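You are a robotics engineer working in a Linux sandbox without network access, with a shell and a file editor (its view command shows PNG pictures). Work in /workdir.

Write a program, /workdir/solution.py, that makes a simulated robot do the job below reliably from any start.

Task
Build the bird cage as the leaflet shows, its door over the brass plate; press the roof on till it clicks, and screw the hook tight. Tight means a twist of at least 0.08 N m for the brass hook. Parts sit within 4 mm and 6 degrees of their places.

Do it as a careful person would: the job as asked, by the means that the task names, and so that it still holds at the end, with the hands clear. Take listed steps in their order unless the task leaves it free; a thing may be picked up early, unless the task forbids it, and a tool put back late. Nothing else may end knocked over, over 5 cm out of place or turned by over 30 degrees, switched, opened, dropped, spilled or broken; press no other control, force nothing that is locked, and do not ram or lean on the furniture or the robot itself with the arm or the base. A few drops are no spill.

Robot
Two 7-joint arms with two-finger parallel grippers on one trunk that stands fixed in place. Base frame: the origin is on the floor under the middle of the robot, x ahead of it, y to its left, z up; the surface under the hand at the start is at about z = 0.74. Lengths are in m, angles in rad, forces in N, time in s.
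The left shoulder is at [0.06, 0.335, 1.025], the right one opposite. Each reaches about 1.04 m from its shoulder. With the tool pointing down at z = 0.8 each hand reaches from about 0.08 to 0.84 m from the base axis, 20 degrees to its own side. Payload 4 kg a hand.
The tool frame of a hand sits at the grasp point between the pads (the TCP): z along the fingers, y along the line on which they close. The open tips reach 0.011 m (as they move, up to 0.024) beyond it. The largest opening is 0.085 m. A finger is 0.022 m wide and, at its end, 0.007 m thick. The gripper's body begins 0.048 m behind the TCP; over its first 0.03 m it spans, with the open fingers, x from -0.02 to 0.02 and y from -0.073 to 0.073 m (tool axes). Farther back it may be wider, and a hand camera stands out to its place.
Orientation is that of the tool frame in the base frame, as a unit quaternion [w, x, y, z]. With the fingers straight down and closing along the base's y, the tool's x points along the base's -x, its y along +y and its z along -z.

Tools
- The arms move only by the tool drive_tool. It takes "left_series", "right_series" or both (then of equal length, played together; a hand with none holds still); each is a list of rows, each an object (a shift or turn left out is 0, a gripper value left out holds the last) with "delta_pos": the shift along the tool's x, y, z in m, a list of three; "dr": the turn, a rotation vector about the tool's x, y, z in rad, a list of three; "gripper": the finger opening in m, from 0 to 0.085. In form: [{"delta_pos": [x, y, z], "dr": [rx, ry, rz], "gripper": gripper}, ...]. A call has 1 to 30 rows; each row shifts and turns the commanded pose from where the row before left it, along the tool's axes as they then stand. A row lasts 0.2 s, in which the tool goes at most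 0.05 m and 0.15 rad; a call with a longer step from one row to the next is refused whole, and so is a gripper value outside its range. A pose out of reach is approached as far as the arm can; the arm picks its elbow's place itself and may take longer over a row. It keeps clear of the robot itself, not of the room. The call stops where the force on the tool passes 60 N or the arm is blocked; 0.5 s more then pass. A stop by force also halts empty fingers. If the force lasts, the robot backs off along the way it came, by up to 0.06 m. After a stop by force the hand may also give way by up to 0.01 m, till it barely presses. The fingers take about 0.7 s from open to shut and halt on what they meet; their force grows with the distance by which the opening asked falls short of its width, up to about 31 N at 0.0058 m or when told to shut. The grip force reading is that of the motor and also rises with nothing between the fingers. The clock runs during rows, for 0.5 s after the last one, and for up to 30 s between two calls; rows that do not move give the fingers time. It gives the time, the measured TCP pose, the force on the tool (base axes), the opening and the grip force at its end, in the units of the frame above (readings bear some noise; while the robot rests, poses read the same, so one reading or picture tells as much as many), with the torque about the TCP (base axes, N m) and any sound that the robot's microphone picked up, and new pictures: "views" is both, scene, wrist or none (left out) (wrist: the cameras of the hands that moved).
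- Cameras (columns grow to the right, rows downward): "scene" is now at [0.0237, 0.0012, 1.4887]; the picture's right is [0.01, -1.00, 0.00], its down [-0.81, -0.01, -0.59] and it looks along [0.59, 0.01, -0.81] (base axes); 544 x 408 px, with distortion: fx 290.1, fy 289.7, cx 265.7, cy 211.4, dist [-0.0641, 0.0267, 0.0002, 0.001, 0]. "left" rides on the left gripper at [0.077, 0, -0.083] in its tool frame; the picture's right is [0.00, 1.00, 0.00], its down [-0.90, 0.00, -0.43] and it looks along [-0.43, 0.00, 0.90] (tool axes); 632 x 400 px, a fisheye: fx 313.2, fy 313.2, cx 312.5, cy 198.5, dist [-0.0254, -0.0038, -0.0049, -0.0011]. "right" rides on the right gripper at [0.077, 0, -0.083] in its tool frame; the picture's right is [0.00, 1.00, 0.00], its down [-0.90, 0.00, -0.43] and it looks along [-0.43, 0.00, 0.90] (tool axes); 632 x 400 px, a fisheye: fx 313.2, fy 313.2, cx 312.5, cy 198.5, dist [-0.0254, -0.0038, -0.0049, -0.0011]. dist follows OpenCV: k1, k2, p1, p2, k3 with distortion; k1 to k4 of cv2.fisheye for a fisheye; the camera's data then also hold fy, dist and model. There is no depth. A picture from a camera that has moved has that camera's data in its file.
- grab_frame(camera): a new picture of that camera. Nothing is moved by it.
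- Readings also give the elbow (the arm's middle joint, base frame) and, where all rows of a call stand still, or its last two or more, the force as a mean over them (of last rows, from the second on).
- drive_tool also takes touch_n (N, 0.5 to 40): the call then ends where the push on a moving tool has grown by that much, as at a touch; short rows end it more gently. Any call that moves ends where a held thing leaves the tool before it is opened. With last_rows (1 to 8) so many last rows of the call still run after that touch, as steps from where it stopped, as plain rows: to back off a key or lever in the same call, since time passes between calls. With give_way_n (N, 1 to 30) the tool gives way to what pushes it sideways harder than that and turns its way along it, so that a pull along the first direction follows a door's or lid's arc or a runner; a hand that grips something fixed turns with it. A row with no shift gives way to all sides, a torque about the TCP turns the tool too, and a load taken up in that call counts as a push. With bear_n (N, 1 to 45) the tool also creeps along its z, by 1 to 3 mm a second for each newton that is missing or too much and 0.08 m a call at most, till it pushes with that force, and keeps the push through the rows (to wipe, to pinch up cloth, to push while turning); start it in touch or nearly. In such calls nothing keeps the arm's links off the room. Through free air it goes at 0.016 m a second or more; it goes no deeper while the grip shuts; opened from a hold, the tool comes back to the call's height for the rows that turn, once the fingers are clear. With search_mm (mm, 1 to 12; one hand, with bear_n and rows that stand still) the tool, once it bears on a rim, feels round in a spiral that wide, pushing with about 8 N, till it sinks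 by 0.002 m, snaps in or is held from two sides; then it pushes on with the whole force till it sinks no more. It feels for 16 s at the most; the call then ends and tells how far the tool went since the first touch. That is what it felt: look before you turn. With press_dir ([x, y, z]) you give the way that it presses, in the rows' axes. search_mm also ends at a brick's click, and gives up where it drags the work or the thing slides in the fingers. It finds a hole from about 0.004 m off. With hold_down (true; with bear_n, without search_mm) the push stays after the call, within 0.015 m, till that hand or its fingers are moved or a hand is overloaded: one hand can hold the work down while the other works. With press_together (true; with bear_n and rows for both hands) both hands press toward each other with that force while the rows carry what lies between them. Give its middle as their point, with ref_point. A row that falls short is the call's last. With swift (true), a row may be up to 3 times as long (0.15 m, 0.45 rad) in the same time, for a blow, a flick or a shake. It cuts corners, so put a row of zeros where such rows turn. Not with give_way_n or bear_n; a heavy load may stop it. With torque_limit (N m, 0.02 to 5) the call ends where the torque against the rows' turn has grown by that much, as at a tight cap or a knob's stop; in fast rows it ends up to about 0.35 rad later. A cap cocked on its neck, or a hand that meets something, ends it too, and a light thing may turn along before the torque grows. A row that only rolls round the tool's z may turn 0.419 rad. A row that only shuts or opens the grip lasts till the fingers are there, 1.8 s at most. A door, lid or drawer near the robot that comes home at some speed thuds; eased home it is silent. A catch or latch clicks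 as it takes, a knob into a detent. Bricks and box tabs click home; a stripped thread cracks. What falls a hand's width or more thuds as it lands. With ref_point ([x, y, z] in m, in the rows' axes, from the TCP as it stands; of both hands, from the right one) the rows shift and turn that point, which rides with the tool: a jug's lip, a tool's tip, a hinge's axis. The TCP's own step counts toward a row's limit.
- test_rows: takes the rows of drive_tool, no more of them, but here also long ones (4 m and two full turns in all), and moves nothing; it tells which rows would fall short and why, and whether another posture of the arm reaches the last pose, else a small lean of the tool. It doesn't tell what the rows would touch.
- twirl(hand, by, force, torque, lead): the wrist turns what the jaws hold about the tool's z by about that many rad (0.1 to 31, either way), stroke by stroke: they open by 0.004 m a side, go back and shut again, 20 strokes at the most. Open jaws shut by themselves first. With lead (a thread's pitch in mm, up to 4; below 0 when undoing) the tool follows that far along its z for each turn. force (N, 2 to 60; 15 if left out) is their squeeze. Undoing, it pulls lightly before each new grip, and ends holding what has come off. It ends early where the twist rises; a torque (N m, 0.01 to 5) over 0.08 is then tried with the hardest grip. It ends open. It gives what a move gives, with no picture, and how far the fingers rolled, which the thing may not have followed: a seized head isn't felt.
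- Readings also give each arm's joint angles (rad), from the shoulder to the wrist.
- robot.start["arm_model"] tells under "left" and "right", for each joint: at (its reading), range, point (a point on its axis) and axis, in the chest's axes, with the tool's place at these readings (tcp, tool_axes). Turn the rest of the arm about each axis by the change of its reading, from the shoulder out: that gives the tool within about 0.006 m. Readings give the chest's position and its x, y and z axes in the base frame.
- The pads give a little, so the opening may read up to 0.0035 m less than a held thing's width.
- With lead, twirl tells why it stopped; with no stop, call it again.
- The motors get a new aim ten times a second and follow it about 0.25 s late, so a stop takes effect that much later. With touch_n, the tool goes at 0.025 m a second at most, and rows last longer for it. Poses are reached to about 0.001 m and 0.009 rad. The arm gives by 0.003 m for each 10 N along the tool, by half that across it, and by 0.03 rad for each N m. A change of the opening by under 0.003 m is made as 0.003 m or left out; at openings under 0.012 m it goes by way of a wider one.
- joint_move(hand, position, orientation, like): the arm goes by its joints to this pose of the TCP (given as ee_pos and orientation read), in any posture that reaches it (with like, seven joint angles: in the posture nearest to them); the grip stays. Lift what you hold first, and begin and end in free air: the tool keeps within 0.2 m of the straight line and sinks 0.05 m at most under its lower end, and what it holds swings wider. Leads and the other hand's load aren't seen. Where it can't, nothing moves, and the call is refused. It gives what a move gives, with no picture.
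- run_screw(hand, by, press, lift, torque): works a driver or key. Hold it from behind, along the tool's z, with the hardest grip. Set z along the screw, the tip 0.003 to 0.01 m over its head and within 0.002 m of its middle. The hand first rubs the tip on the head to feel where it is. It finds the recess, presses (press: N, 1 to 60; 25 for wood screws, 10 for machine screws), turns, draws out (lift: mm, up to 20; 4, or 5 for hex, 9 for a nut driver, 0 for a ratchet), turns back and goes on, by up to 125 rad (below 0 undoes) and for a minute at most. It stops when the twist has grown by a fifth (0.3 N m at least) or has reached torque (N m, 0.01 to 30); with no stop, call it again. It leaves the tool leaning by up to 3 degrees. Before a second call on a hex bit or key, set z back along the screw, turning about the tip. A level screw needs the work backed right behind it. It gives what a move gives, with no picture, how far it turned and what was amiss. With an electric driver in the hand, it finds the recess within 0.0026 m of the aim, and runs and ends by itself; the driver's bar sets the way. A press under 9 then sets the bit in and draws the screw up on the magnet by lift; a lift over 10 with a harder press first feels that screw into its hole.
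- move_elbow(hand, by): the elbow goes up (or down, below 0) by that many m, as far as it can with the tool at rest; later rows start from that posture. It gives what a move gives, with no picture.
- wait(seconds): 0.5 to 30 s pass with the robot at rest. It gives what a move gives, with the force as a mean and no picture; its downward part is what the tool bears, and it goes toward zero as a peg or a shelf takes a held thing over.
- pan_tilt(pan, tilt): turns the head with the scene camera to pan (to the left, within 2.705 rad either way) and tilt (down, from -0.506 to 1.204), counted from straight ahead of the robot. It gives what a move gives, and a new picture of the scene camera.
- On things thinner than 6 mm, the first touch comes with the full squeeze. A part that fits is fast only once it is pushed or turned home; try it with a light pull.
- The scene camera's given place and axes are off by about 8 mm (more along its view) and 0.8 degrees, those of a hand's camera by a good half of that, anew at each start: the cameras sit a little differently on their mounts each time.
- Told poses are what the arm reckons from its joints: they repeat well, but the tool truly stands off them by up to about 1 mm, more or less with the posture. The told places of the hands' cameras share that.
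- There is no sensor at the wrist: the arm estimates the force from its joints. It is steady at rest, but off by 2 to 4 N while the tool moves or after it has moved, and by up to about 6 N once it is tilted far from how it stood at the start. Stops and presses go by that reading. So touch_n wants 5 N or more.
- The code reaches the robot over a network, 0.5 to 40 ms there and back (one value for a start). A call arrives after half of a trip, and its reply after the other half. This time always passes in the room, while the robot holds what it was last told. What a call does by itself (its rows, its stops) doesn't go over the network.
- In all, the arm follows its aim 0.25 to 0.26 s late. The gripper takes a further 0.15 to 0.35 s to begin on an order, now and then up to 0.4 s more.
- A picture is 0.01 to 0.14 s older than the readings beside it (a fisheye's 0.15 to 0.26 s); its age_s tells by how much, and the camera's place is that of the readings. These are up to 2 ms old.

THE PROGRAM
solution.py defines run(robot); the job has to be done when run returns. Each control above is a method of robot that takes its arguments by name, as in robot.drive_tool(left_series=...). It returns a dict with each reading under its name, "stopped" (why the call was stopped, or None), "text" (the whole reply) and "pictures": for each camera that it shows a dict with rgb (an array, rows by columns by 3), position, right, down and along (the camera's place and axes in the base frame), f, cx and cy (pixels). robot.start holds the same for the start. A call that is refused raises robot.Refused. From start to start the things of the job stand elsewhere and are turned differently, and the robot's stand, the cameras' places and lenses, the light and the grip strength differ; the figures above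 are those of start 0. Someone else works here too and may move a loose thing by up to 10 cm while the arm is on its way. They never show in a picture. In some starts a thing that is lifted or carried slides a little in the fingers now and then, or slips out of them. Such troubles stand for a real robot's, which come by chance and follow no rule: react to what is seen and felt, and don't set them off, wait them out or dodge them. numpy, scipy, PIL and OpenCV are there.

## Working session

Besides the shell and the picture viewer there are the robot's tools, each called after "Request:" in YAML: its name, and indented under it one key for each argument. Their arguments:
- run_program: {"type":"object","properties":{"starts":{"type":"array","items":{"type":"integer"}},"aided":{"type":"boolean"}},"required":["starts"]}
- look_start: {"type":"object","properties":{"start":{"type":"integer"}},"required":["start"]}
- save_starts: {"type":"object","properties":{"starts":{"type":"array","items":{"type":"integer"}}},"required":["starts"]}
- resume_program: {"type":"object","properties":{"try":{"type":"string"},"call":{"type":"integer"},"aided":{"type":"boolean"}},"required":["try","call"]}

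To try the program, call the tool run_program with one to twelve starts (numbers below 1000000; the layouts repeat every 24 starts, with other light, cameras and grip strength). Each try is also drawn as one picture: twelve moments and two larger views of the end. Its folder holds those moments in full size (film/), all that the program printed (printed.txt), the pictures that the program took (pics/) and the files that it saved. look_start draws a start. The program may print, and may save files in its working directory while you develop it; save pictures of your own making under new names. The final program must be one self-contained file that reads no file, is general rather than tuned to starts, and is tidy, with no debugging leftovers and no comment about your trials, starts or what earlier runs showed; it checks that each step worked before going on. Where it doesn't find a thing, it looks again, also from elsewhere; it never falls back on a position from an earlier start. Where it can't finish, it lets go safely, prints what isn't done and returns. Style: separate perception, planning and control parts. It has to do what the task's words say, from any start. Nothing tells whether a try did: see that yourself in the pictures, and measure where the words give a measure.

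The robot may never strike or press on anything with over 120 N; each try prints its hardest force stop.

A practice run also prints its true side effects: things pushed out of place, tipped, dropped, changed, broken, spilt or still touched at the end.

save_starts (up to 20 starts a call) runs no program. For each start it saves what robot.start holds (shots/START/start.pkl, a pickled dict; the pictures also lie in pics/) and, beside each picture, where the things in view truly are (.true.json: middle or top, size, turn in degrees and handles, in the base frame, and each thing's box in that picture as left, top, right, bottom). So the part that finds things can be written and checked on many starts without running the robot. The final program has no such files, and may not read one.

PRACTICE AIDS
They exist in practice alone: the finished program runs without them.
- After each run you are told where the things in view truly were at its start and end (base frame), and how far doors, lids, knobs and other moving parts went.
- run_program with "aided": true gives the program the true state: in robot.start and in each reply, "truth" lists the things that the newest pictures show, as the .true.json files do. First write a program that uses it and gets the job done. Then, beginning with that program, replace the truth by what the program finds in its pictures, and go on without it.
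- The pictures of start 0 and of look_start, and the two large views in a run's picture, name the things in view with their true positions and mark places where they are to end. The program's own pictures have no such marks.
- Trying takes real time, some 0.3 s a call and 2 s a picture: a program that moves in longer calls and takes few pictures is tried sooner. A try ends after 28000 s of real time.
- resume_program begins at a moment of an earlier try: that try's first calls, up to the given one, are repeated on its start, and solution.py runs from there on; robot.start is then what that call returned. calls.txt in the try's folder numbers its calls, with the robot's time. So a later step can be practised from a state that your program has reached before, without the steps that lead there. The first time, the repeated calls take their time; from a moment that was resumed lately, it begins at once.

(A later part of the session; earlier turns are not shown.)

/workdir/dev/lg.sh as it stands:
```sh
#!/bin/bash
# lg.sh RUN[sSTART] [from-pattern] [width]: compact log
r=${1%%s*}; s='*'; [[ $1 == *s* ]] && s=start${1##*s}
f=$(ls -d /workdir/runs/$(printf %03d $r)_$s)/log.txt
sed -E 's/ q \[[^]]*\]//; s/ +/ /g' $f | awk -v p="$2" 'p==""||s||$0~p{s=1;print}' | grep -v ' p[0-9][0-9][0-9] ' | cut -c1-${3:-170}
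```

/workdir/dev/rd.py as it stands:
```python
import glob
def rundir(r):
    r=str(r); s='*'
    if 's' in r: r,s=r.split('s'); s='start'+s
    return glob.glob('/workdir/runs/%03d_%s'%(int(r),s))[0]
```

```bash
cd /workdir; dev/lg.sh 36s27 '== insert sliding' 190 | head -120
```

```text
== insert sliding door 
 FIT cage frame:0.62/0.72 | cage frame [-0.2 0.1 0. 0. 0. -0. ] n 562
 FIT sliding door:0.42/0.57 cage frame:0.63/0.73 front grille:0.71/0.70 | sliding door [-0.2 -0. 0.4 -0.3 0.2 0.1] cage frame [0. 0. 0. 0. 0. 0.] front grille [ 0.2 0.3 -0. -0.1 0. 0. ] n 12
 FIT sliding door:0.41/0.59 cage frame:0.64/0.72 front grille:0.70/0.69 | sliding door [-0.1 0. 0.4 -0.3 0.2 0.1] cage frame [0. 0. 0. 0. 0. 0.] front grille [ 0.1 0. -0.1 -0. 0. 0. ] n 1220
 FIT sliding door:0.35/0.51 cage frame:0.64/0.73 front grille:0.70/0.69 | sliding door [-1.6 0.3 -8.8 0.1 -1. -0.1] cage frame [0. 0. 0. 0. 0. 0.] front grille [ 0. 0.1 -0.1 -0. 0. -0. ] n 1
 FIT sliding door:0.37/0.42 cage frame:0.64/0.73 front grille:0.64/0.67 | sliding door [-0.1 0.1 -5.4 -0.2 -1.4 0.2] cage frame [0. 0. 0. 0. 0. 0.] front grille [ 0.1 0.1 -0. 0. 0. 0. ] n 12
 HOLD [ 1.7 -1. 1.8 -0.2 -1.3 -0.2] 6.5s
 BRING [ -0.42 -11.59 10.57 0.09 0.14 0.04]
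 #549 r drive 7 {'touch_n': 9} [0.494, -0.0196, 0.9219] F [1.4, 0.6, 1.4] [-0.03, 0.28, 0.06] w 0.0139 ey -0.29 t 1038.2
 FIT cage frame:0.61/0.73 | cage frame [-0. -0. 0. 0. 0. 0.] n 568
 FIT sliding door:0.53/0.20 cage frame:0.61/0.74 front grille:0.65/0.65 | sliding door [ 1.1 -0. -3.4 -0. -1.6 -0. ] cage frame [0. 0. 0. 0. 0. 0.] front grille [ 0.2 0.3 0. -0.1 0. 0.1] n 1
 FIT sliding door:0.56/0.28 cage frame:0.61/0.74 front grille:0.64/0.65 | sliding door [ 1.3 0.3 -3.6 0.2 -1.7 0.2] cage frame [0. 0. 0. 0. 0. 0.] front grille [ 0. 0. -0.1 -0. 0. 0.1] n 124
 FIT sliding door:0.55/0.21 cage frame:0.61/0.74 front grille:0.67/0.65 | sliding door [ -0.4 0.1 -10.3 0. -1.7 0.1] cage frame [0. 0. 0. 0. 0. 0.] front grille [ 0. 0. -0.1 -0. 0. 0. ] n 12
 FIT sliding door:0.56/0.34 cage frame:0.62/0.74 front grille:0.67/0.67 | sliding door [ 0.2 0.2 -5.5 0.2 -1.5 -0. ] cage frame [0. 0. 0. 0. 0. 0.] front grille [-0. 0. -0. -0. 0. 0.] n 1250
 HOLD [ 5.4 -0.7 10.8 0. -2.8 -0.3] 6.9s
 BRING [ 0.02 0.62 -9.43 1.65 -0.11 -0.12]
 #554 r drive 7 {'touch_n': 9} [0.4961, -0.0204, 0.9323] F [1.5, 0.6, 0.6] [-0.09, 0.21, 0.09] w 0.0139 ey -0.29 t 1049.0
 FIT cage frame:0.64/0.67 | cage frame [-0.1 -0.1 0. 0. 0. -0. ] n 567
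 FIT sliding door:0.50/0.42 cage frame:0.63/0.70 front grille:0.68/0.69 | sliding door [-2.2 -0.3 -8.8 -0.4 -1.4 0.8] cage frame [0. 0. 0. 0. 0. 0.] front grille [ 0.1 0.4 0.1 -0.2 0. 0. ] n
 FIT sliding door:0.46/0.15 cage frame:0.62/0.69 front grille:0.70/0.67 | sliding door [-4.6 0.4 -6.8 -0.1 -0.5 0.5] cage frame [0. 0. 0. 0. 0. 0.] front grille [ 0. 0. -0. -0.1 0. 0. ] n 12
 FIT sliding door:0.43/0.43 cage frame:0.62/0.69 front grille:0.64/0.70 | sliding door [-1.7 -0.1 -3.1 0. 1.4 0.4] cage frame [0. 0. 0. 0. 0. 0.] front grille [ 0. -0. -0. -0. 0. 0.] n 1259
 FIT sliding door:0.29/0.36 cage frame:0.66/0.70 front grille:0.63/0.68 | sliding door [-3. -0.2 5.5 0.2 6.9 0.4] cage frame [0. 0. 0. 0. 0. 0.] front grille [ 0. -0. -0. -0. 0. 0.] n 1242
 HOLD [ 2.8 -0.8 2.2 -0.4 -4.2 0.6] 6.7s
 BRING [ 0.38 2.35 9.46 1.52 0.33 -0.64]
 #559 r drive 4 {'touch_n': 9} [0.496, -0.02, 0.9237] F [1.2, 0.4, 0.5] [-0.08, 0.12, -0.23] w 0.0139 ey -0.29 t 1059.0
 #560 r drive 9 {'touch_n': 6} [0.496, -0.0197, 0.92] F [0.3, 1.4, 2.4] [-0.18, 0.05, -0.15] w 0.0139 ey -0.29 t 1060.4
 >> stopped in row 4 (right hand): the force on the tool changed by as much as was asked; the commanded pose now lies on the row's line, as far along as the tool got
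 LOWERED False [-0.29 0.18 54.49 0.14 0.28 -0.19]
 #561 r drive 1 [0.4958, -0.02, 0.9234] F [0.6, 1.4, -0.4] [-0.07, 0.08, -0.09] w 0.0139 ey -0.29 t 1061.1
 FIT cage frame:0.66/0.71 | cage frame [ 0. 0. 0. 0. 0. -0.] n 571
 FIT sliding door:0.57/0.42 cage frame:0.67/0.70 front grille:0.68/0.71 | sliding door [ 2. 0.2 -2. 0.5 -0.7 -0.1] cage frame [0. 0. 0. 0. 0. 0.] front grille [ 0.1 0.5 0.1 -0.1 0. 0. ] n 12
 FIT sliding door:0.58/0.51 cage frame:0.65/0.72 front grille:0.69/0.71 | sliding door [-0.4 -0.2 -3.6 0.1 1.5 -0.3] cage frame [0. 0. 0. 0. 0. 0.] front grille [ 0. 0.1 -0. -0. 0. 0. ] n 12
 FIT sliding door:0.25/0.52 cage frame:0.66/0.72 front grille:0.69/0.71 | sliding door [-0.5 -0.2 -9. 0.7 -3.7 0. ] cage frame [0. 0. 0. 0. 0. 0.] front grille [ 0. 0. -0.1 -0. 0. 0. ] n 123
 FIT sliding door:0.55/0.36 cage frame:0.69/0.74 front grille:0.66/0.72 | sliding door [ 2.3 0.1 3.9 0.4 1. -0.5] cage frame [0. 0. 0. 0. 0. 0.] front grille [ 0. -0. -0. -0. 0. 0.] n 1207
 HOLD [ 4.7 -0.7 0.3 0.1 -4.9 0.5] 6.7s
 BRING [ 0.53 -1.21 1.62 0.67 -0.19 -0.12]
 #566 r drive 3 {'touch_n': 9} [0.4962, -0.0194, 0.9234] F [-3.4, 0.4, 0.5] [-0.18, 0.05, -0.13] w 0.0139 ey -0.29 t 1070.9
 #567 r drive 10 {'touch_n': 6} [0.4962, -0.0192, 0.9204] F [-4.1, 1.0, 0.8] [-0.13, -0.23, 0.08] w 0.0139 ey -0.29 t 1072.2
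 >> stopped in row 4 (right hand): the force on the tool changed by as much as was asked; the commanded pose now lies on the row's line, as far along as the tool got
 LOWERED False [-0.18 -1.68 56.55 0.1 -0.18 -0.23]
 #568 r drive 1 [0.496, -0.0196, 0.9224] F [-1.2, 0.9, -0.2] [-0.01, 0.37, -0.12] w 0.0139 ey -0.29 t 1072.9
 FIT cage frame:0.70/0.72 | cage frame [-0.1 -0. 0. 0. 0. -0. ] n 575
 FIT sliding door:0.67/0.34 cage frame:0.70/0.71 front grille:0.71/0.75 | sliding door [-0.5 0. 0.1 0.2 0.3 0. ] cage frame [0. 0. 0. 0. 0. 0.] front grille [ 0. 0.7 0.2 -0.1 0. 0. ] n 1265
 FIT sliding door:0.65/0.35 cage frame:0.70/0.72 front grille:0.70/0.76 | sliding door [-0.3 -0.3 -0.2 -0.1 0.2 -0.4] cage frame [0. 0. 0. 0. 0. 0.] front grille [ 0. 0.1 -0. -0. 0. 0. ] n 1
 FIT sliding door:0.60/0.52 cage frame:0.70/0.71 front grille:0.74/0.74 | sliding door [-3.5 -0.3 -8.7 -0.3 2.2 -0.3] cage frame [0. 0. 0. 0. 0. 0.] front grille [-0. 0. -0. -0. 0. 0.] n 123
 FIT sliding door:0.45/0.26 cage frame:0.70/0.71 front grille:0.73/0.76 | sliding door [-0.8 -0.1 -3.1 0. 0.7 -0.4] cage frame [0. 0. 0. 0. 0. 0.] front grille [ 0. 0. -0. -0. 0. 0.] n 1238
 HOLD [ 4.2 -0.6 0.5 0.2 -4.6 0.5] 6.6s
 BRING [ 0.55 -2.71 0.35 -0.42 -0.38 -0.22]
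 #573 r drive 3 {'touch_n': 9} [0.4964, -0.0194, 0.9232] F [-3.4, -0.4, 2.0] [0.02, 0.06, -0.13] w 0.0139 ey -0.29 t 1082.7
 #574 r drive 10 {'touch_n': 6} [0.4962, -0.019, 0.9203] F [0.2, 0.7, 1.2] [0.05, 0.4, -0.16] w 0.0139 ey -0.29 t 1084.2
 >> stopped in row 5 (right hand): the force on the tool changed by as much as was asked; the commanded pose now lies on the row's line, as far along as the tool got
 LOWERED False [-0.16 -1.67 56.11 -0.19 -0.27 -0.21]
 #575 r drive 1 [0.4965, -0.0195, 0.9223] F [-2.7, 0.6, -2.6] [0.13, 0.06, -0.15] w 0.0139 ey -0.29 t 1084.9
 FIT cage frame:0.69/0.73 | cage frame [ 0. -0. 0. 0. 0. 0.] n 581
 FIT sliding door:0.65/0.33 cage frame:0.69/0.73 front grille:0.70/0.77 | sliding door [ 0.5 -0.1 -0.5 0.1 -0. -0.3] cage frame [0. 0. 0. 0. 0. 0.] front grille [-0. 0.7 0.2 -0.1 0. 0.1] n 1
 FIT sliding door:0.55/0.40 cage frame:0.67/0.72 front grille:0.70/0.78 | sliding door [-1.3 -0.4 -2.5 -0.4 1.9 -0.5] cage frame [0. 0. 0. 0. 0. 0.] front grille [-0. 0.1 -0. -0. 0. 0. ] n 1
 FIT sliding door:0.70/0.38 cage frame:0.68/0.73 front grille:0.71/0.74 | sliding door [ 1.5 -0.7 -11.6 -0.6 -2.8 -0.3] cage frame [0. 0. 0. 0. 0. 0.] front grille [ 0. 0. -0. -0. 0. 0.] n 1
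 FIT sliding door:0.69/0.59 cage frame:0.68/0.73 front grille:0.71/0.76 | sliding door [ -4.7 -0.4 -13.7 -0.3 3.3 -0.5] cage frame [0. 0. 0. 0. 0. 0.] front grille [ 0. -0. -0. 0. 0. 0.] n 1
 HOLD [ 6.9 -1.3 -3.9 -0.5 -7.5 0.3] 6.9s
 BRING [ 0.2 -0.52 5.18 2.44 0.28 0.09]
 #580 r drive 5 {'touch_n': 9} [0.4971, -0.0191, 0.9216] F [-0.9, 0.8, 0.4] [-0.06, 0.02, 0.04] w 0.0139 ey -0.29 t 1095.2
 >> stopped in row 5 (right hand): the force on the tool changed by as much as was asked; the commanded pose now lies on the row's line, as far along as the tool got
 FIT cage frame:0.65/0.72 | cage frame [0.3 0.2 0. 0. 0. 0. ] n 568
 FIT sliding door:0.49/0.25 cage frame:0.65/0.73 front grille:0.69/0.72 | sliding door [ 2.4 -0.3 -1.9 -0.5 -2.6 -0.4] cage frame [0. 0. 0. 0. 0. 0.] front grille [-0. 0.8 0.2 -0.1 0. 0. ] n
 FIT sliding door:0.49/0.19 cage frame:0.66/0.73 front grille:0.69/0.72 | sliding door [ 2.9 -0.6 -3. -0.8 -2.7 -0.3] cage frame [0. 0. 0. 0. 0. 0.] front grille [-0. 0.1 -0. -0. 0. 0. ] n 1
 FIT sliding door:0.46/0.39 cage frame:0.66/0.73 front grille:0.65/0.77 | sliding door [-2.8 0.3 -3.1 0. 2.4 -0.5] cage frame [0. 0. 0. 0. 0. 0.] front grille [-0. 0. -0. -0. 0. 0.] n 1224
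 FIT sliding door:0.52/0.38 cage frame:0.66/0.72 front grille:0.64/0.74 | sliding door [ 0.5 -0.2 -3.4 -0.5 -1. -0.3] cage frame [0. 0. 0. 0. 0. 0.] front grille [-0. 0. -0. 0. 0. 0.] n 1231
 HOLD [ 9.5 -1.7 -5.5 -1. -10.1 -0.1] 6.7s
 BRING [-0.18 -2.62 6.12 2.7 0.3 0.62]
 #585 r drive 5 {'touch_n': 9} [0.4976, -0.0184, 0.9218] F [1.2, 1.1, 0.7] [-0.13, 0.03, -0.09] w 0.0139 ey -0.29 t 1105.1
 >> stopped in row 3 (right hand): the force on the tool changed by as much as was asked; the commanded pose now lies on the row's line, as far along as the tool got
 FIT cage frame:0.52/0.61 | cage frame [ 0.7 0.3 0. 0. 0. -0.2] n 579
 FIT sliding door:0.48/0.27 cage frame:0.51/0.66 front grille:0.74/0.66 | sliding door [ 0.6 -0.6 -1. -0.4 -0.1 -0.2] cage frame [0. 0. 0. 0. 0. 0.] front grille [-0.1 0.8 0.1 -0.1 0. 0. ] n
 FIT sliding door:0.45/0.27 cage frame:0.51/0.62 front grille:0.74/0.72 | sliding door [ 0.7 -0.6 -1.2 -0.4 -0.1 -0.2] cage frame [0. 0. 0. 0. 0. 0.] front grille [ 0. 0.1 -0.1 -0. 0. 0. ] n
 FIT sliding door:0.38/0.55 cage frame:0.51/0.65 front grille:0.70/0.68 | sliding door [-6.9 0.4 -2.1 0.5 7.2 0.1] cage frame [0. 0. 0. 0. 0. 0.] front grille [-0. 0.1 -0.1 -0. 0. 0. ] n 122
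 FIT sliding door:0.39/0.50 cage frame:0.55/0.67 front grille:0.69/0.67 | sliding door [-4. 0.5 2.7 0.7 6. -0.1] cage frame [0. 0. 0. 0. 0. 0.] front grille [ 0. 0. -0.1 -0. 0. 0. ] n 1206
 HOLD [ 2.7 -1.1 -1.7 -0.5 -2.9 -0. ] 6.3s
 BRING [ 0.64 -7.83 0.79 -6.09 -0.41 0.43]
 #590 r drive 9 {'touch_n': 9} [0.4969, -0.0183, 0.9207] F [-3.9, 2.3, 2.3] [-0.17, -0.21, 0.17] w 0.0139 ey -0.29 t 1115.8
 #591 r drive 10 {'touch_n': 6} [0.4975, -0.0186, 0.9052] F [0.2, 0.0, 0.6] [-0.05, 0.09, -0.03] w 0.0139 ey -0.28 t 1118.3
 #592 r drive 8 {'touch_n': 10} [0.4974, -0.0185, 0.8673] F [-1.6, 1.8, 0.0] [-0.35, 0.05, 0.06] w 0.0139 ey -0.28 t 1121.1
 #593 r drive 6 {'touch_n': 6} [0.4973, -0.0179, 0.8654] F [-0.9, 1.3, 0.8] [-0.1, -0.1, 0.06] w 0.0139 ey -0.27 t 1122.7
 >> stopped in row 6 (right hand): the force on the tool changed by as much as was asked; the commanded pose now lies on the row's line, as far along as the tool got
 LOWERED True [-0.55 -0.44 3.84 -0. 0.11 -0.06]
 #594 r drive 1 [0.4983, -0.0186, 0.8646] F [0.0, 1.9, -0.6] [-0.3, -0.1, -0.04] w 0.0215 ey -0.27 t 1125.1
 #595 r drive 5 [0.489, -0.0185, 0.9037] F [1.4, 0.5, -0.5] [0.02, 0.18, -0.02] w 0.0215 ey -0.28 t 1126.6
== check sliding door 
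 FIT cage frame:0.51/0.67 | cage frame [ 0.2 0.1 0. 0. 0. -0.2] n 540
 FIT sliding door:0.06/0.28 cage frame:0.51/0.72 | sliding door [-0.1 1.2 -0. 0.5 1.4 0.3] cage frame [0. 0. 0. 0. 0. 0.] n 735
 FIT sliding door:0.21/0.32 cage frame:0.52/0.71 | sliding door [-0.1 -2.8 0. 1.5 0.5 -1.1] cage frame [0. 0. 0. 0. 0. 0.] n 728
 FIT sliding door:0.59/0.26 cage frame:0.53/0.71 | sliding door [ 1. -1.6 -4.2 1.1 -0.5 -0.3] cage frame [0. 0. 0. 0. 0. 0.] n 703
 FIT sliding door:0.72/0.15 cage frame:0.50/0.73 | sliding door [-3.6 0.8 0.3 6.3 3. 2.3] cage frame [0. 0. 0. 0. 0. 0.] n 708
TROUBLE the sliding door is 8 mm and 1 degrees off its place #599
== find_again
 #600 l drive 4 [0.4481, 0.1619, 0.9901] F [-1.2, 1.9, -1.5] [-0.47, 0.17, 0.24] w 0.0853 ey 0.34 t 1135.2
 #601 l drive 1 [0.4483, 0.1614, 1.0299] F [-0.7, -1.2, -2.0] [-0.21, 0.1, -0.13] w 0.0853 ey 0.33 t 1136.1
 #602 l joint 0 [0.3304, 0.3796, 1.1401] F [-1.0, -2.3, 2.0] [0.44, -0.27, -0.24] w 0.0853 ey 0.33 t 1144.7
 #603 r drive 4 [0.4894, -0.0188, 1.0297] F [1.3, 0.7, -1.5] [-0.02, 0.08, -0.09] w 0.0215 ey -0.30 t 1146.2
 #604 r joint 0 [0.3301, -0.3798, 1.1406] F [4.5, 1.6, 0.5] [-0.15, 0.61, -0.08] w 0.0215 ey -0.33 t 1152.0
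 #605 l drive 1 [0.3302, 0.3805, 1.1399] F [-0.9, -1.2, 1.3] [0.23, 0.02, -0.27] w 0.0853 ey 0.33 t 1152.7
 #606 l joint 0 [0.4608, 0.2799, 1.0476] F [-2.0, -1.5, 1.3] [0.14, 0.05, -0.1] w 0.0853 ey 0.34 t 1156.2
 #609 l joint 0 [0.5982, 0.2497, 1.0774] F [-2.4, -0.2, 0.7] [-0.3, -0.09, -0.1] w 0.0853 ey 0.32 t 1158.8
 #612 l joint 0 [0.3299, 0.3798, 1.1404] F [-0.2, -1.1, 0.8] [0.07, 0.19, -0.09] w 0.0853 ey 0.33 t 1163.5
 #613 r drive 1 [0.3301, -0.3796, 1.1405] F [0.9, 1.9, -0.5] [-0.15, 0.08, 0.03] w 0.0853 ey -0.33 t 1165.0
 #614 r joint 0 [0.4606, -0.2801, 1.0476] F [0.7, -0.2, 2.8] [-0.07, 0.24, 0.02] w 0.0853 ey -0.34 t 1168.4
 #617 r joint 0 [0.599, -0.2494, 1.0774] F [0.6, 0.6, 1.0] [-0.14, 0.09, -0.15] w 0.0853 ey -0.32 t 1170.9
 #620 r joint 0 [0.3303, -0.38, 1.1399] F [2.5, 0.7, -0.1] [-0.01, 0.17, -0.05] w 0.0853 ey -0.33 t 1175.5
 FIND cage frame 10 (0.6148 -0.0185 0.7400 y-0.43 t0.00) 40.0s
 FIND roof 1 (0.7211 -0.2692 0.7400 y-7.08 t0.00) 5.1s
 FIND grille rack 1 (0.7762 0.2401 0.7400 y-87.28 t0.00) 1.8s
 FIND perch holder 1 (0.5056 0.3807 0.7400 y-73.94 t0.00) 1.4s
 FIND door holder 2 (0.4955 -0.3530 0.7400 y-96.39 t0.00) 2.4s
== run sliding door left cost 4.1 
 #621 l joint 0 [0.4882, -0.0175, 1.0305] F [0.1, -1.0, 0.5] [-0.02, 0.17, -0.09] w 0.0853 ey 0.19 t 1212.2
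 #622 l drive 1 [0.4882, -0.0174, 1.0306] F [0.2, -1.0, 0.5] [-0.02, 0.18, -0.09] w 0.0319 ey 0.19 t 1213.9
 FIT cage frame:0.66 | cage frame [ 0.1 -1.1 0. 0. 0. 0.1] n 1006
 FIT floor pan:0.45 | floor pan [ 0.1 -0. 0. 0. 0. 0.1] n 16
 FIT first side grille:0.63 | first side grille [-0. -0.1 0. 0. 0. -0.1] n 136
 FIT second side grille:0.44 | second side grille [-0.1 -0.2 0. 0. 0. -0.1] n 133
 FIT back grille:0.66 | back grille [ 0.3 -0.2 0. 0. 0. -0.2] n 185
```

```bash
cd /workdir; cat dev/ov.py; cat dev/lib.py; grep -n "sliding door" runs/036_start27/log.txt | grep " p[0-9]" | head -60
```

```text
"""ov.py run n cols scale f1 f2 ...: overlays side by side"""
import sys,glob,cv2,numpy as np
from rd import rundir
r,cols,sc=rundir(sys.argv[1]),int(sys.argv[2]),float(sys.argv[3]); ims=[]
for f in sys.argv[4:]:
    k=None
    if ':' in f: f,k=f.split(':')
    p=glob.glob(f'{r}/f{int(f):03d}_*.jpg')[0]; a=cv2.imread(p); T=np.split(a,max(1,a.shape[0]//800)) if a.shape[0]%800==0 else [a]
    for t in (T if k is None else [T[int(k)]]):
        t=cv2.resize(t,(int(1264*sc),int(800*sc)),interpolation=cv2.INTER_AREA); cv2.putText(t,p.split('/')[-1],(4,16),0,.55,(0,255,255),1); ims.append(t)
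while len(ims)%cols: ims.append(ims[0]*0)
cv2.imwrite('/workdir/pics/v.png',np.vstack([np.hstack(ims[i:i+cols]) for i in range(0,len(ims),cols)]))
import glob,pickle,sys,os
for _f in sorted(glob.glob('/workdir/src/*.py')): exec(compile(open(_f).read(),_f,'exec'))
np.set_printoptions(suppress=True,precision=2,linewidth=170)
def load(p): return pickle.load(open(p,'rb'))
def path(p):
    if p.endswith('.pkl'): return p
    r,n=p.split('/'); r,st=(r.split('s')+['*'])[:2]; return glob.glob(f'/workdir/runs/{int(r):03d}_start{st}/{n}.pkl')[0]
def pic(p,cams):
    d=load(path(p)); h=d['cam']; P=Picture(d,cams[h],d['state'].get(h+'_gripper_width')); P.name=p; return P
def save(p,im): cv2.imwrite(p,np.ascontiguousarray(im[:,:,::-1]))
def sheet(ims,n=3,p='/workdir/pics/v.png'):
    H=max(i.shape[0] for i in ims);W=max(i.shape[1] for i in ims)
    ims=[np.pad(i,((0,H-i.shape[0]+2),(0,W-i.shape[1]+2),(0,0))) for i in ims]
    while len(ims)%n: ims.append(ims[0]*0)
    save(p,np.vstack([np.hstack(ims[i:i+n]) for i in range(0,len(ims),n)]))
def overlay(fit,P,s=2,crop=None,size=None,only=None):
    tr=[(t,f) for t,f in zip(fit.traces,fit.found) if t.picture is P]
    im=P.data['rgb']; g=min(2.0,110/np.median(im)); im=np.clip(im*g,0,255).astype(np.uint8)
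    x0=y0=0
    if crop:
        px=np.vstack([t.pixels for t,f in tr if only is None or t.thing in only] or [np.array([[0,0],[631,399]])]); lo=np.maximum(px.min(0)-12,0).astype(int); hi=(px.max(0)+12).astype(int)
        x0,y0=lo; im=im[y0:hi[1],x0:hi[0]]; s=min(size/max(im.shape[:2]),6)
    im=cv2.resize(im,None,fx=s,fy=s,interpolation=cv2.INTER_CUBIC)
    for t,f in tr:
        px=(P.project(apply(t.thing.pose,t.points))[0]-(x0,y0)+0.5)*s-0.5
        for p,ok in zip(px,f): cv2.circle(im,(int(p[0]*16),int(p[1]*16)),16,(0,255,0) if ok else (255,0,0),-1,cv2.LINE_AA,4)
    return im[::-1,::-1].copy() if P.pads is not None else im
def mmdeg(T): return untwist(T)/spread(1,1,1,1,1,1)
def grid(P,T,w,h,px=500,step=10,o2=(0,0),plane='xy',off=0,label='',gain=None):
    """rectified view of a plane of pose T (mm)"""
    res=w/px; U,V=np.meshgrid(o2[0]-w/2+np.arange(px)*res,o2[1]+h/2-np.arange(int(h/res))*res)
    L=np.full(U.shape+(3,),float(off)); L[...,'xyz'.index(plane[0])]=U; L[...,'xyz'.index(plane[1])]=V
    im=P.sample(P.project(apply(T,L*MM))[0]); im=np.clip(im*(gain or min(2.5,120/np.median(im))),0,255).astype(np.uint8); H=im.shape[0]
    us=np.arange(np.ceil((o2[0]-w/2)/step),(o2[0]+w/2)/step)*step; vs=np.arange(np.ceil((o2[1]-h/2)/step),(o2[1]+h/2)/step)*step
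    k=max(1,int(np.ceil(30*res/step)))
    for u in us:
        X=int(round((u-o2[0]+w/2)/res))
        if round(u/step)%k==0: cv2.putText(im,'%d'%u,(X-10,H-4),0,0.36,(255,255,0),1)
        for v in vs: cv2.drawMarker(im,(X,int(round((h/2-(v-o2[1]))/res))),(0,255,255),cv2.MARKER_CROSS,4,1)
    for v in vs: cv2.putText(im,'%d'%v,(1,int(round((h/2-(v-o2[1]))/res))+4),0,0.36,(255,255,0),1)
    cv2.putText(im,label,(40,14),0,0.5,(255,255,255),1)
    return im

from scipy.spatial import cKDTree
def dimfit(pics,items,scenery,free,fingers=False,rounds=4,widths=(2.0,1.5,1.0),sig=2.0,fixed=(),show=True):
    """items: list of (things, builder, dims dict). Fits dims with poses."""
    targets=[t for th,_,_ in items for t in th]
    fit=Fit(pics,targets,scenery,free,fingers)
    keys=[(i,k) for i,(_,_,d) in enumerate(items) for k in d if k not in fixed]
    d0={ik:items[ik[0]][2][ik[1]] for ik in keys}
    for r in range(rounds):
        for th,b,d in items:
            s=b(**d)
            for t in th: t.shape=s
        band=widths if r<rounds-2 else (1.0,0.8,0.7)
        fit._trace(math.ceil(3*band[0]))
        pert={ik:items[ik[0]][1](**{**items[ik[0]][2],ik[1]:items[ik[0]][2][ik[1]]+1e-5}) for ik in keys}
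        JD=[]
        for tr in fit.traces:
            J=np.zeros((len(tr.points),len(keys)))
            if tr.thing in targets:
                eye=apply(inverse(tr.thing.pose),tr.picture.view[:3,3]); E=tr.thing.shape.edges(eye)[0]
                idx=cKDTree(E).query(tr.points)[1]; g=tr.linearise()[2]@tr.thing.pose[:3,:3]
                for j,ik in enumerate(keys):
                    if tr.thing in items[ik[0]][0]:
                        E2=pert[ik].edges(eye)[0]
                        if len(E2)!=len(E): continue
                        J[:,j]=(((E2-E)[idx]/1e-5)*g).sum(1)
            JD.append(J)
        JD=np.vstack(JD)*sig
        ev=np.vstack([t.evidence for t in fit.traces]); pl=np.vstack([t.places for t in fit.traces])
        x0=np.array([(items[i][2][k]-d0[i,k])/sig for i,k in keys]); x=x0.copy(); n=len(fit.state)
        for w in np.repeat(band,2):
            off,rows=fit._linearise(); off=off+JD@(x-x0); A=np.c_[rows,JD]
            ms=pl-off[:,None]; W=ev*np.exp(-0.5*(ms/w)**2); best=np.arange(len(A)),W.argmax(1); m,wt=ms[best],W[best]
            H=A.T@(A*wt[:,None])+np.eye(A.shape[1]); st=np.r_[fit.state,x]; st=st+np.linalg.solve(H,A.T@(wt*m)-st)
            fit._set(st[:n]); x=st[n:]
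        for (i,k),v in zip(keys,x): items[i][2][k]=d0[i,k]+v*sig
    sd=np.sqrt(np.diag(np.linalg.inv(H)))[n:]*sig
    for th,b,d in items:
        s=b(**d)
        for t in th: t.shape=s
    if show: print(' '.join(f'{k}={items[i][2][k]:.1f}({s:.1f})' for (i,k),s in zip(keys,sd)),' rms',np.sqrt((wt*m*m).sum()/wt.sum()).round(2))
    return fit.refine((1.0,0.8))
def wireframe(P,things,scenery,centre,size,px=440,gain=None,draw=True,label=''):
    """a zoomed virtual pinhole view at centre (size m wide) with the model's visible edges"""
    eye=P.view[:3,3]; z=unit(np.array(centre)-eye); x=unit(np.cross(z,UP if abs(z[2])<.97 else [1,0,0])); y=np.cross(z,x); D=np.linalg.norm(centre-eye)
    U,V=np.meshgrid(*[(np.arange(px)-px/2)*size/px]*2)
    im=P.sample(P.project(np.array(centre)+U[...,None]*x+V[...,None]*y)[0]); im=np.clip(im*(gain or min(3,115/np.median(im))),0,255).astype(np.uint8)
    for t in things if draw else []:
        s=Shape(t.shape.solids,size/MM/70); pts=apply(t.pose,s.edges(apply(inverse(t.pose),eye))[0]); r=pts-eye
        uv=np.c_[r@x,r@y]/(r@z)[:,None]*D*px/size+px/2; k=((uv>0)&(uv<px)).all(1); r,uv=r[k],uv[k]
        if not len(r): continue
        dep=first_hits(list({*scenery,t}),eye,unit(r))[0]
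        for p in uv[dep>np.linalg.norm(r,axis=1)-0.0004]: cv2.circle(im,(int(p[0]*16),int(p[1]*16)),10,(0,255,255),-1,cv2.LINE_AA,4)
    cv2.putText(im,label or P.name,(4,14),0,0.45,(255,255,0),1)
    return im
def show(names,n=3,s=1.0,gain=None):
    ims=[]
    for nm in names:
        d=load(path(nm)); im=d['rgb']; g=gain or min(2.0,110/np.median(im)); im=np.clip(im*g,0,255).astype(np.uint8)
        if d['down'][2]>0: im=im[::-1,::-1]
        im=cv2.resize(im,None,fx=s,fy=s,interpolation=cv2.INTER_CUBIC); cv2.putText(im,nm+' '+d.get('tag',''),(4,14),0,0.5,(255,255,0),1); ims.append(im)
    sheet(ims,n)
def cams0():
    cams={h:Camera(h) for h in('left','right')}
    cams['left'].pose=twist(spread(2.8,2.2,-1.8,-.48,-.54,0)); cams['right'].pose=twist(spread(-.5,-6,-2.8,-.36,.1,.32)); return cams
def toolpose(nm,h):
    s=load(path(nm))['state']; T=shift(*s[h+'_ee_pos']); T[:3,:3]=Rotation.from_quat(np.roll(s[h+'_orientation'],-1)).as_matrix(); return T
def scene_at(nm,cams=None):
    """Scene with the poses believed when the picture was taken"""
    s=Scene(); d=load(path(nm))
    for t in s.things: t.pose=d['things'][t.name]
    return s
exec(open('/workdir/dev/truth.py').read())
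def by_key(s): return dict(frame=s.frame, pan=s.pan, rack=s.rack, front=s.front, side1=s.sides[0], side2=s.sides[1], back=s.back, cup1=s.cups[0], cup2=s.cups[1], perch=s.perch, pholder=s.perch_holder, door=s.door, dholder=s.door_holder, roof=s.roof, hook=s.hook)
def shot_scene(n):
    W=truth_things(shot_truth(n)); s=Scene()
    for k,t in by_key(s).items(): t.pose=W[k].pose
    return s
def shot_pic(n,h):
    st=load(f'/workdir/shots/{n}/start.pkl'); cam=Camera(h); P=Picture(st['pictures'][h],cam,st.get(h+'_gripper_width')); P.name=f's{n}{h[0]}'
    if h!='scene': Fit([P],[],[],{cam:MOUNT_ERROR},True).search(40).search(24).search(10).refine()
    return P
def material_samples(P,s,out):
    pts=np.vstack([apply(t.pose,t.shape.cloud) for t in s.things]+[np.c_[np.random.rand(3000,2)*(.6,1.1)+(.44,-.57),np.full(3000,.74)]]); eye=P.view[:3,3]
    pts=pts+np.random.randn(*pts.shape)*.004; px,ins=P.project(pts); pts,px=pts[ins],px[ins]; r=unit(pts-eye)
    sc=s.scenery()+([Thing('h',P.pads,P.tool)] if P.pads else [])
    d,m,_=first_hits(sc,eye,r); ok=np.ones(len(r),bool); a=unit(np.cross(r,[.3,.2,1])); b=np.cross(r,a)
    for v in(a,-a,b,-b): ok&=first_hits(sc,eye,unit(r+v*1.8/313))[1]==m
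    T=P.tones(P.sample(px[None])[0])
    for k,i in MATERIAL.items():
        if (ok&(m==i)).sum()>8: out.setdefault(k,[]).append((P.name,T[ok&(m==i)]))
def cams0():
    cams={h:Camera(h) for h in('left','right')}
    for h,p in load('/workdir/dev/cams0.pkl').items(): cams[h].pose=p
    return cams
from rd import rundir
def state_scene(run,call=None):
    """Scene and cameras from the last state dump at or before call"""
    fs=sorted(glob.glob(rundir(run)+'/state_*.pkl'),key=lambda f:int(f.split('_')[-1][:-4])); fs=[f for f in fs if call is None or int(f.split('_')[-1][:-4])<=call]
    st=load(fs[-1]); s=Scene(); by={t.name:t for t in s.things}
    def orth(p):
        if p is None: return None
        p=np.array(p); u,_,v=np.linalg.svd(p[:3,:3]); p[:3,:3]=u@v; return p
    for n,p in st['poses'].items(): by[n].pose=orth(p)
    s.holders={by[h]:[by[p] for p in ps] for h,ps in st['holders'].items()}
    cams={h:Camera(h) for h in('left','right')}
    for k,p in st['cams'].items(): cams[k].pose=p
    for k,n in (('left',0),('right',2)):
        if 'grey' in st: cams[k].grey=st['grey'][k]
        else: cams[k].grey=pic(f'{run}/p{n:03d}',cams)._table_grey()
    return s,cams
def xyzyaw(T): return 'None' if T is None else '(%.4f %.4f %.4f y%.2f t%.2f)' % (*T[:3, 3], yaw_of(T), tilt_of(T))
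FITS=[]
_ref=Fit.refine
def _r(self,*a,**k):
    r=_ref(self,*a,**k); FITS.append(self); self.poses={t:t.pose for t in self.targets}
    if VERBOSE: print('  FIT',' '.join('%s %s:'%(t.name,xyzyaw(t.pose))+'/'.join('%.2f'%self.support(t,p) for p in self.pictures) for t in self.targets),'n',sum(len(t.points) for t in self.traces))
    return r
Fit.refine=_r; VERBOSE=False
def fitpics(fit,**k):
    for t,p in fit.poses.items(): t.pose=p
    return [overlay(fit,P,**k) for P in fit.pictures]
728:  #521 p130 right run sliding door
734:  #524 p131 right run sliding door
745:  #530 p132 right carry_over sliding door
754:  #535 p133 right carry_over sliding door
755:  #537 p134 left carry_over sliding door
761:  #540 p135 right carry_over sliding door
762:  #542 p136 left carry_over sliding door
772:  #546 p137 right insert sliding door
773:  #548 p138 left insert sliding door
782:  #551 p139 right insert sliding door
783:  #553 p140 left insert sliding door
792:  #556 p141 right insert sliding door
793:  #558 p142 left insert sliding door
806:  #563 p143 right insert sliding door
807:  #565 p144 left insert sliding door
820:  #570 p145 right insert sliding door
821:  #572 p146 left insert sliding door
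834:  #577 p147 right insert sliding door
835:  #579 p148 left insert sliding door
845:  #582 p149 right insert sliding door
846:  #584 p150 left insert sliding door
856:  #587 p151 right insert sliding door
857:  #589 p152 left insert sliding door
874:  #597 p153 right check sliding door
875:  #599 p154 left check sliding door
908:  #624 p159 left run sliding door
943:  #645 p164 left run sliding door
956:  #648 p165 left run sliding door
992:  #670 p170 left run sliding door
1005:  #673 p171 left run sliding door
1041:  #695 p176 left run sliding door
1076:  #716 p181 left run sliding door
1089:  #719 p182 left run sliding door
```

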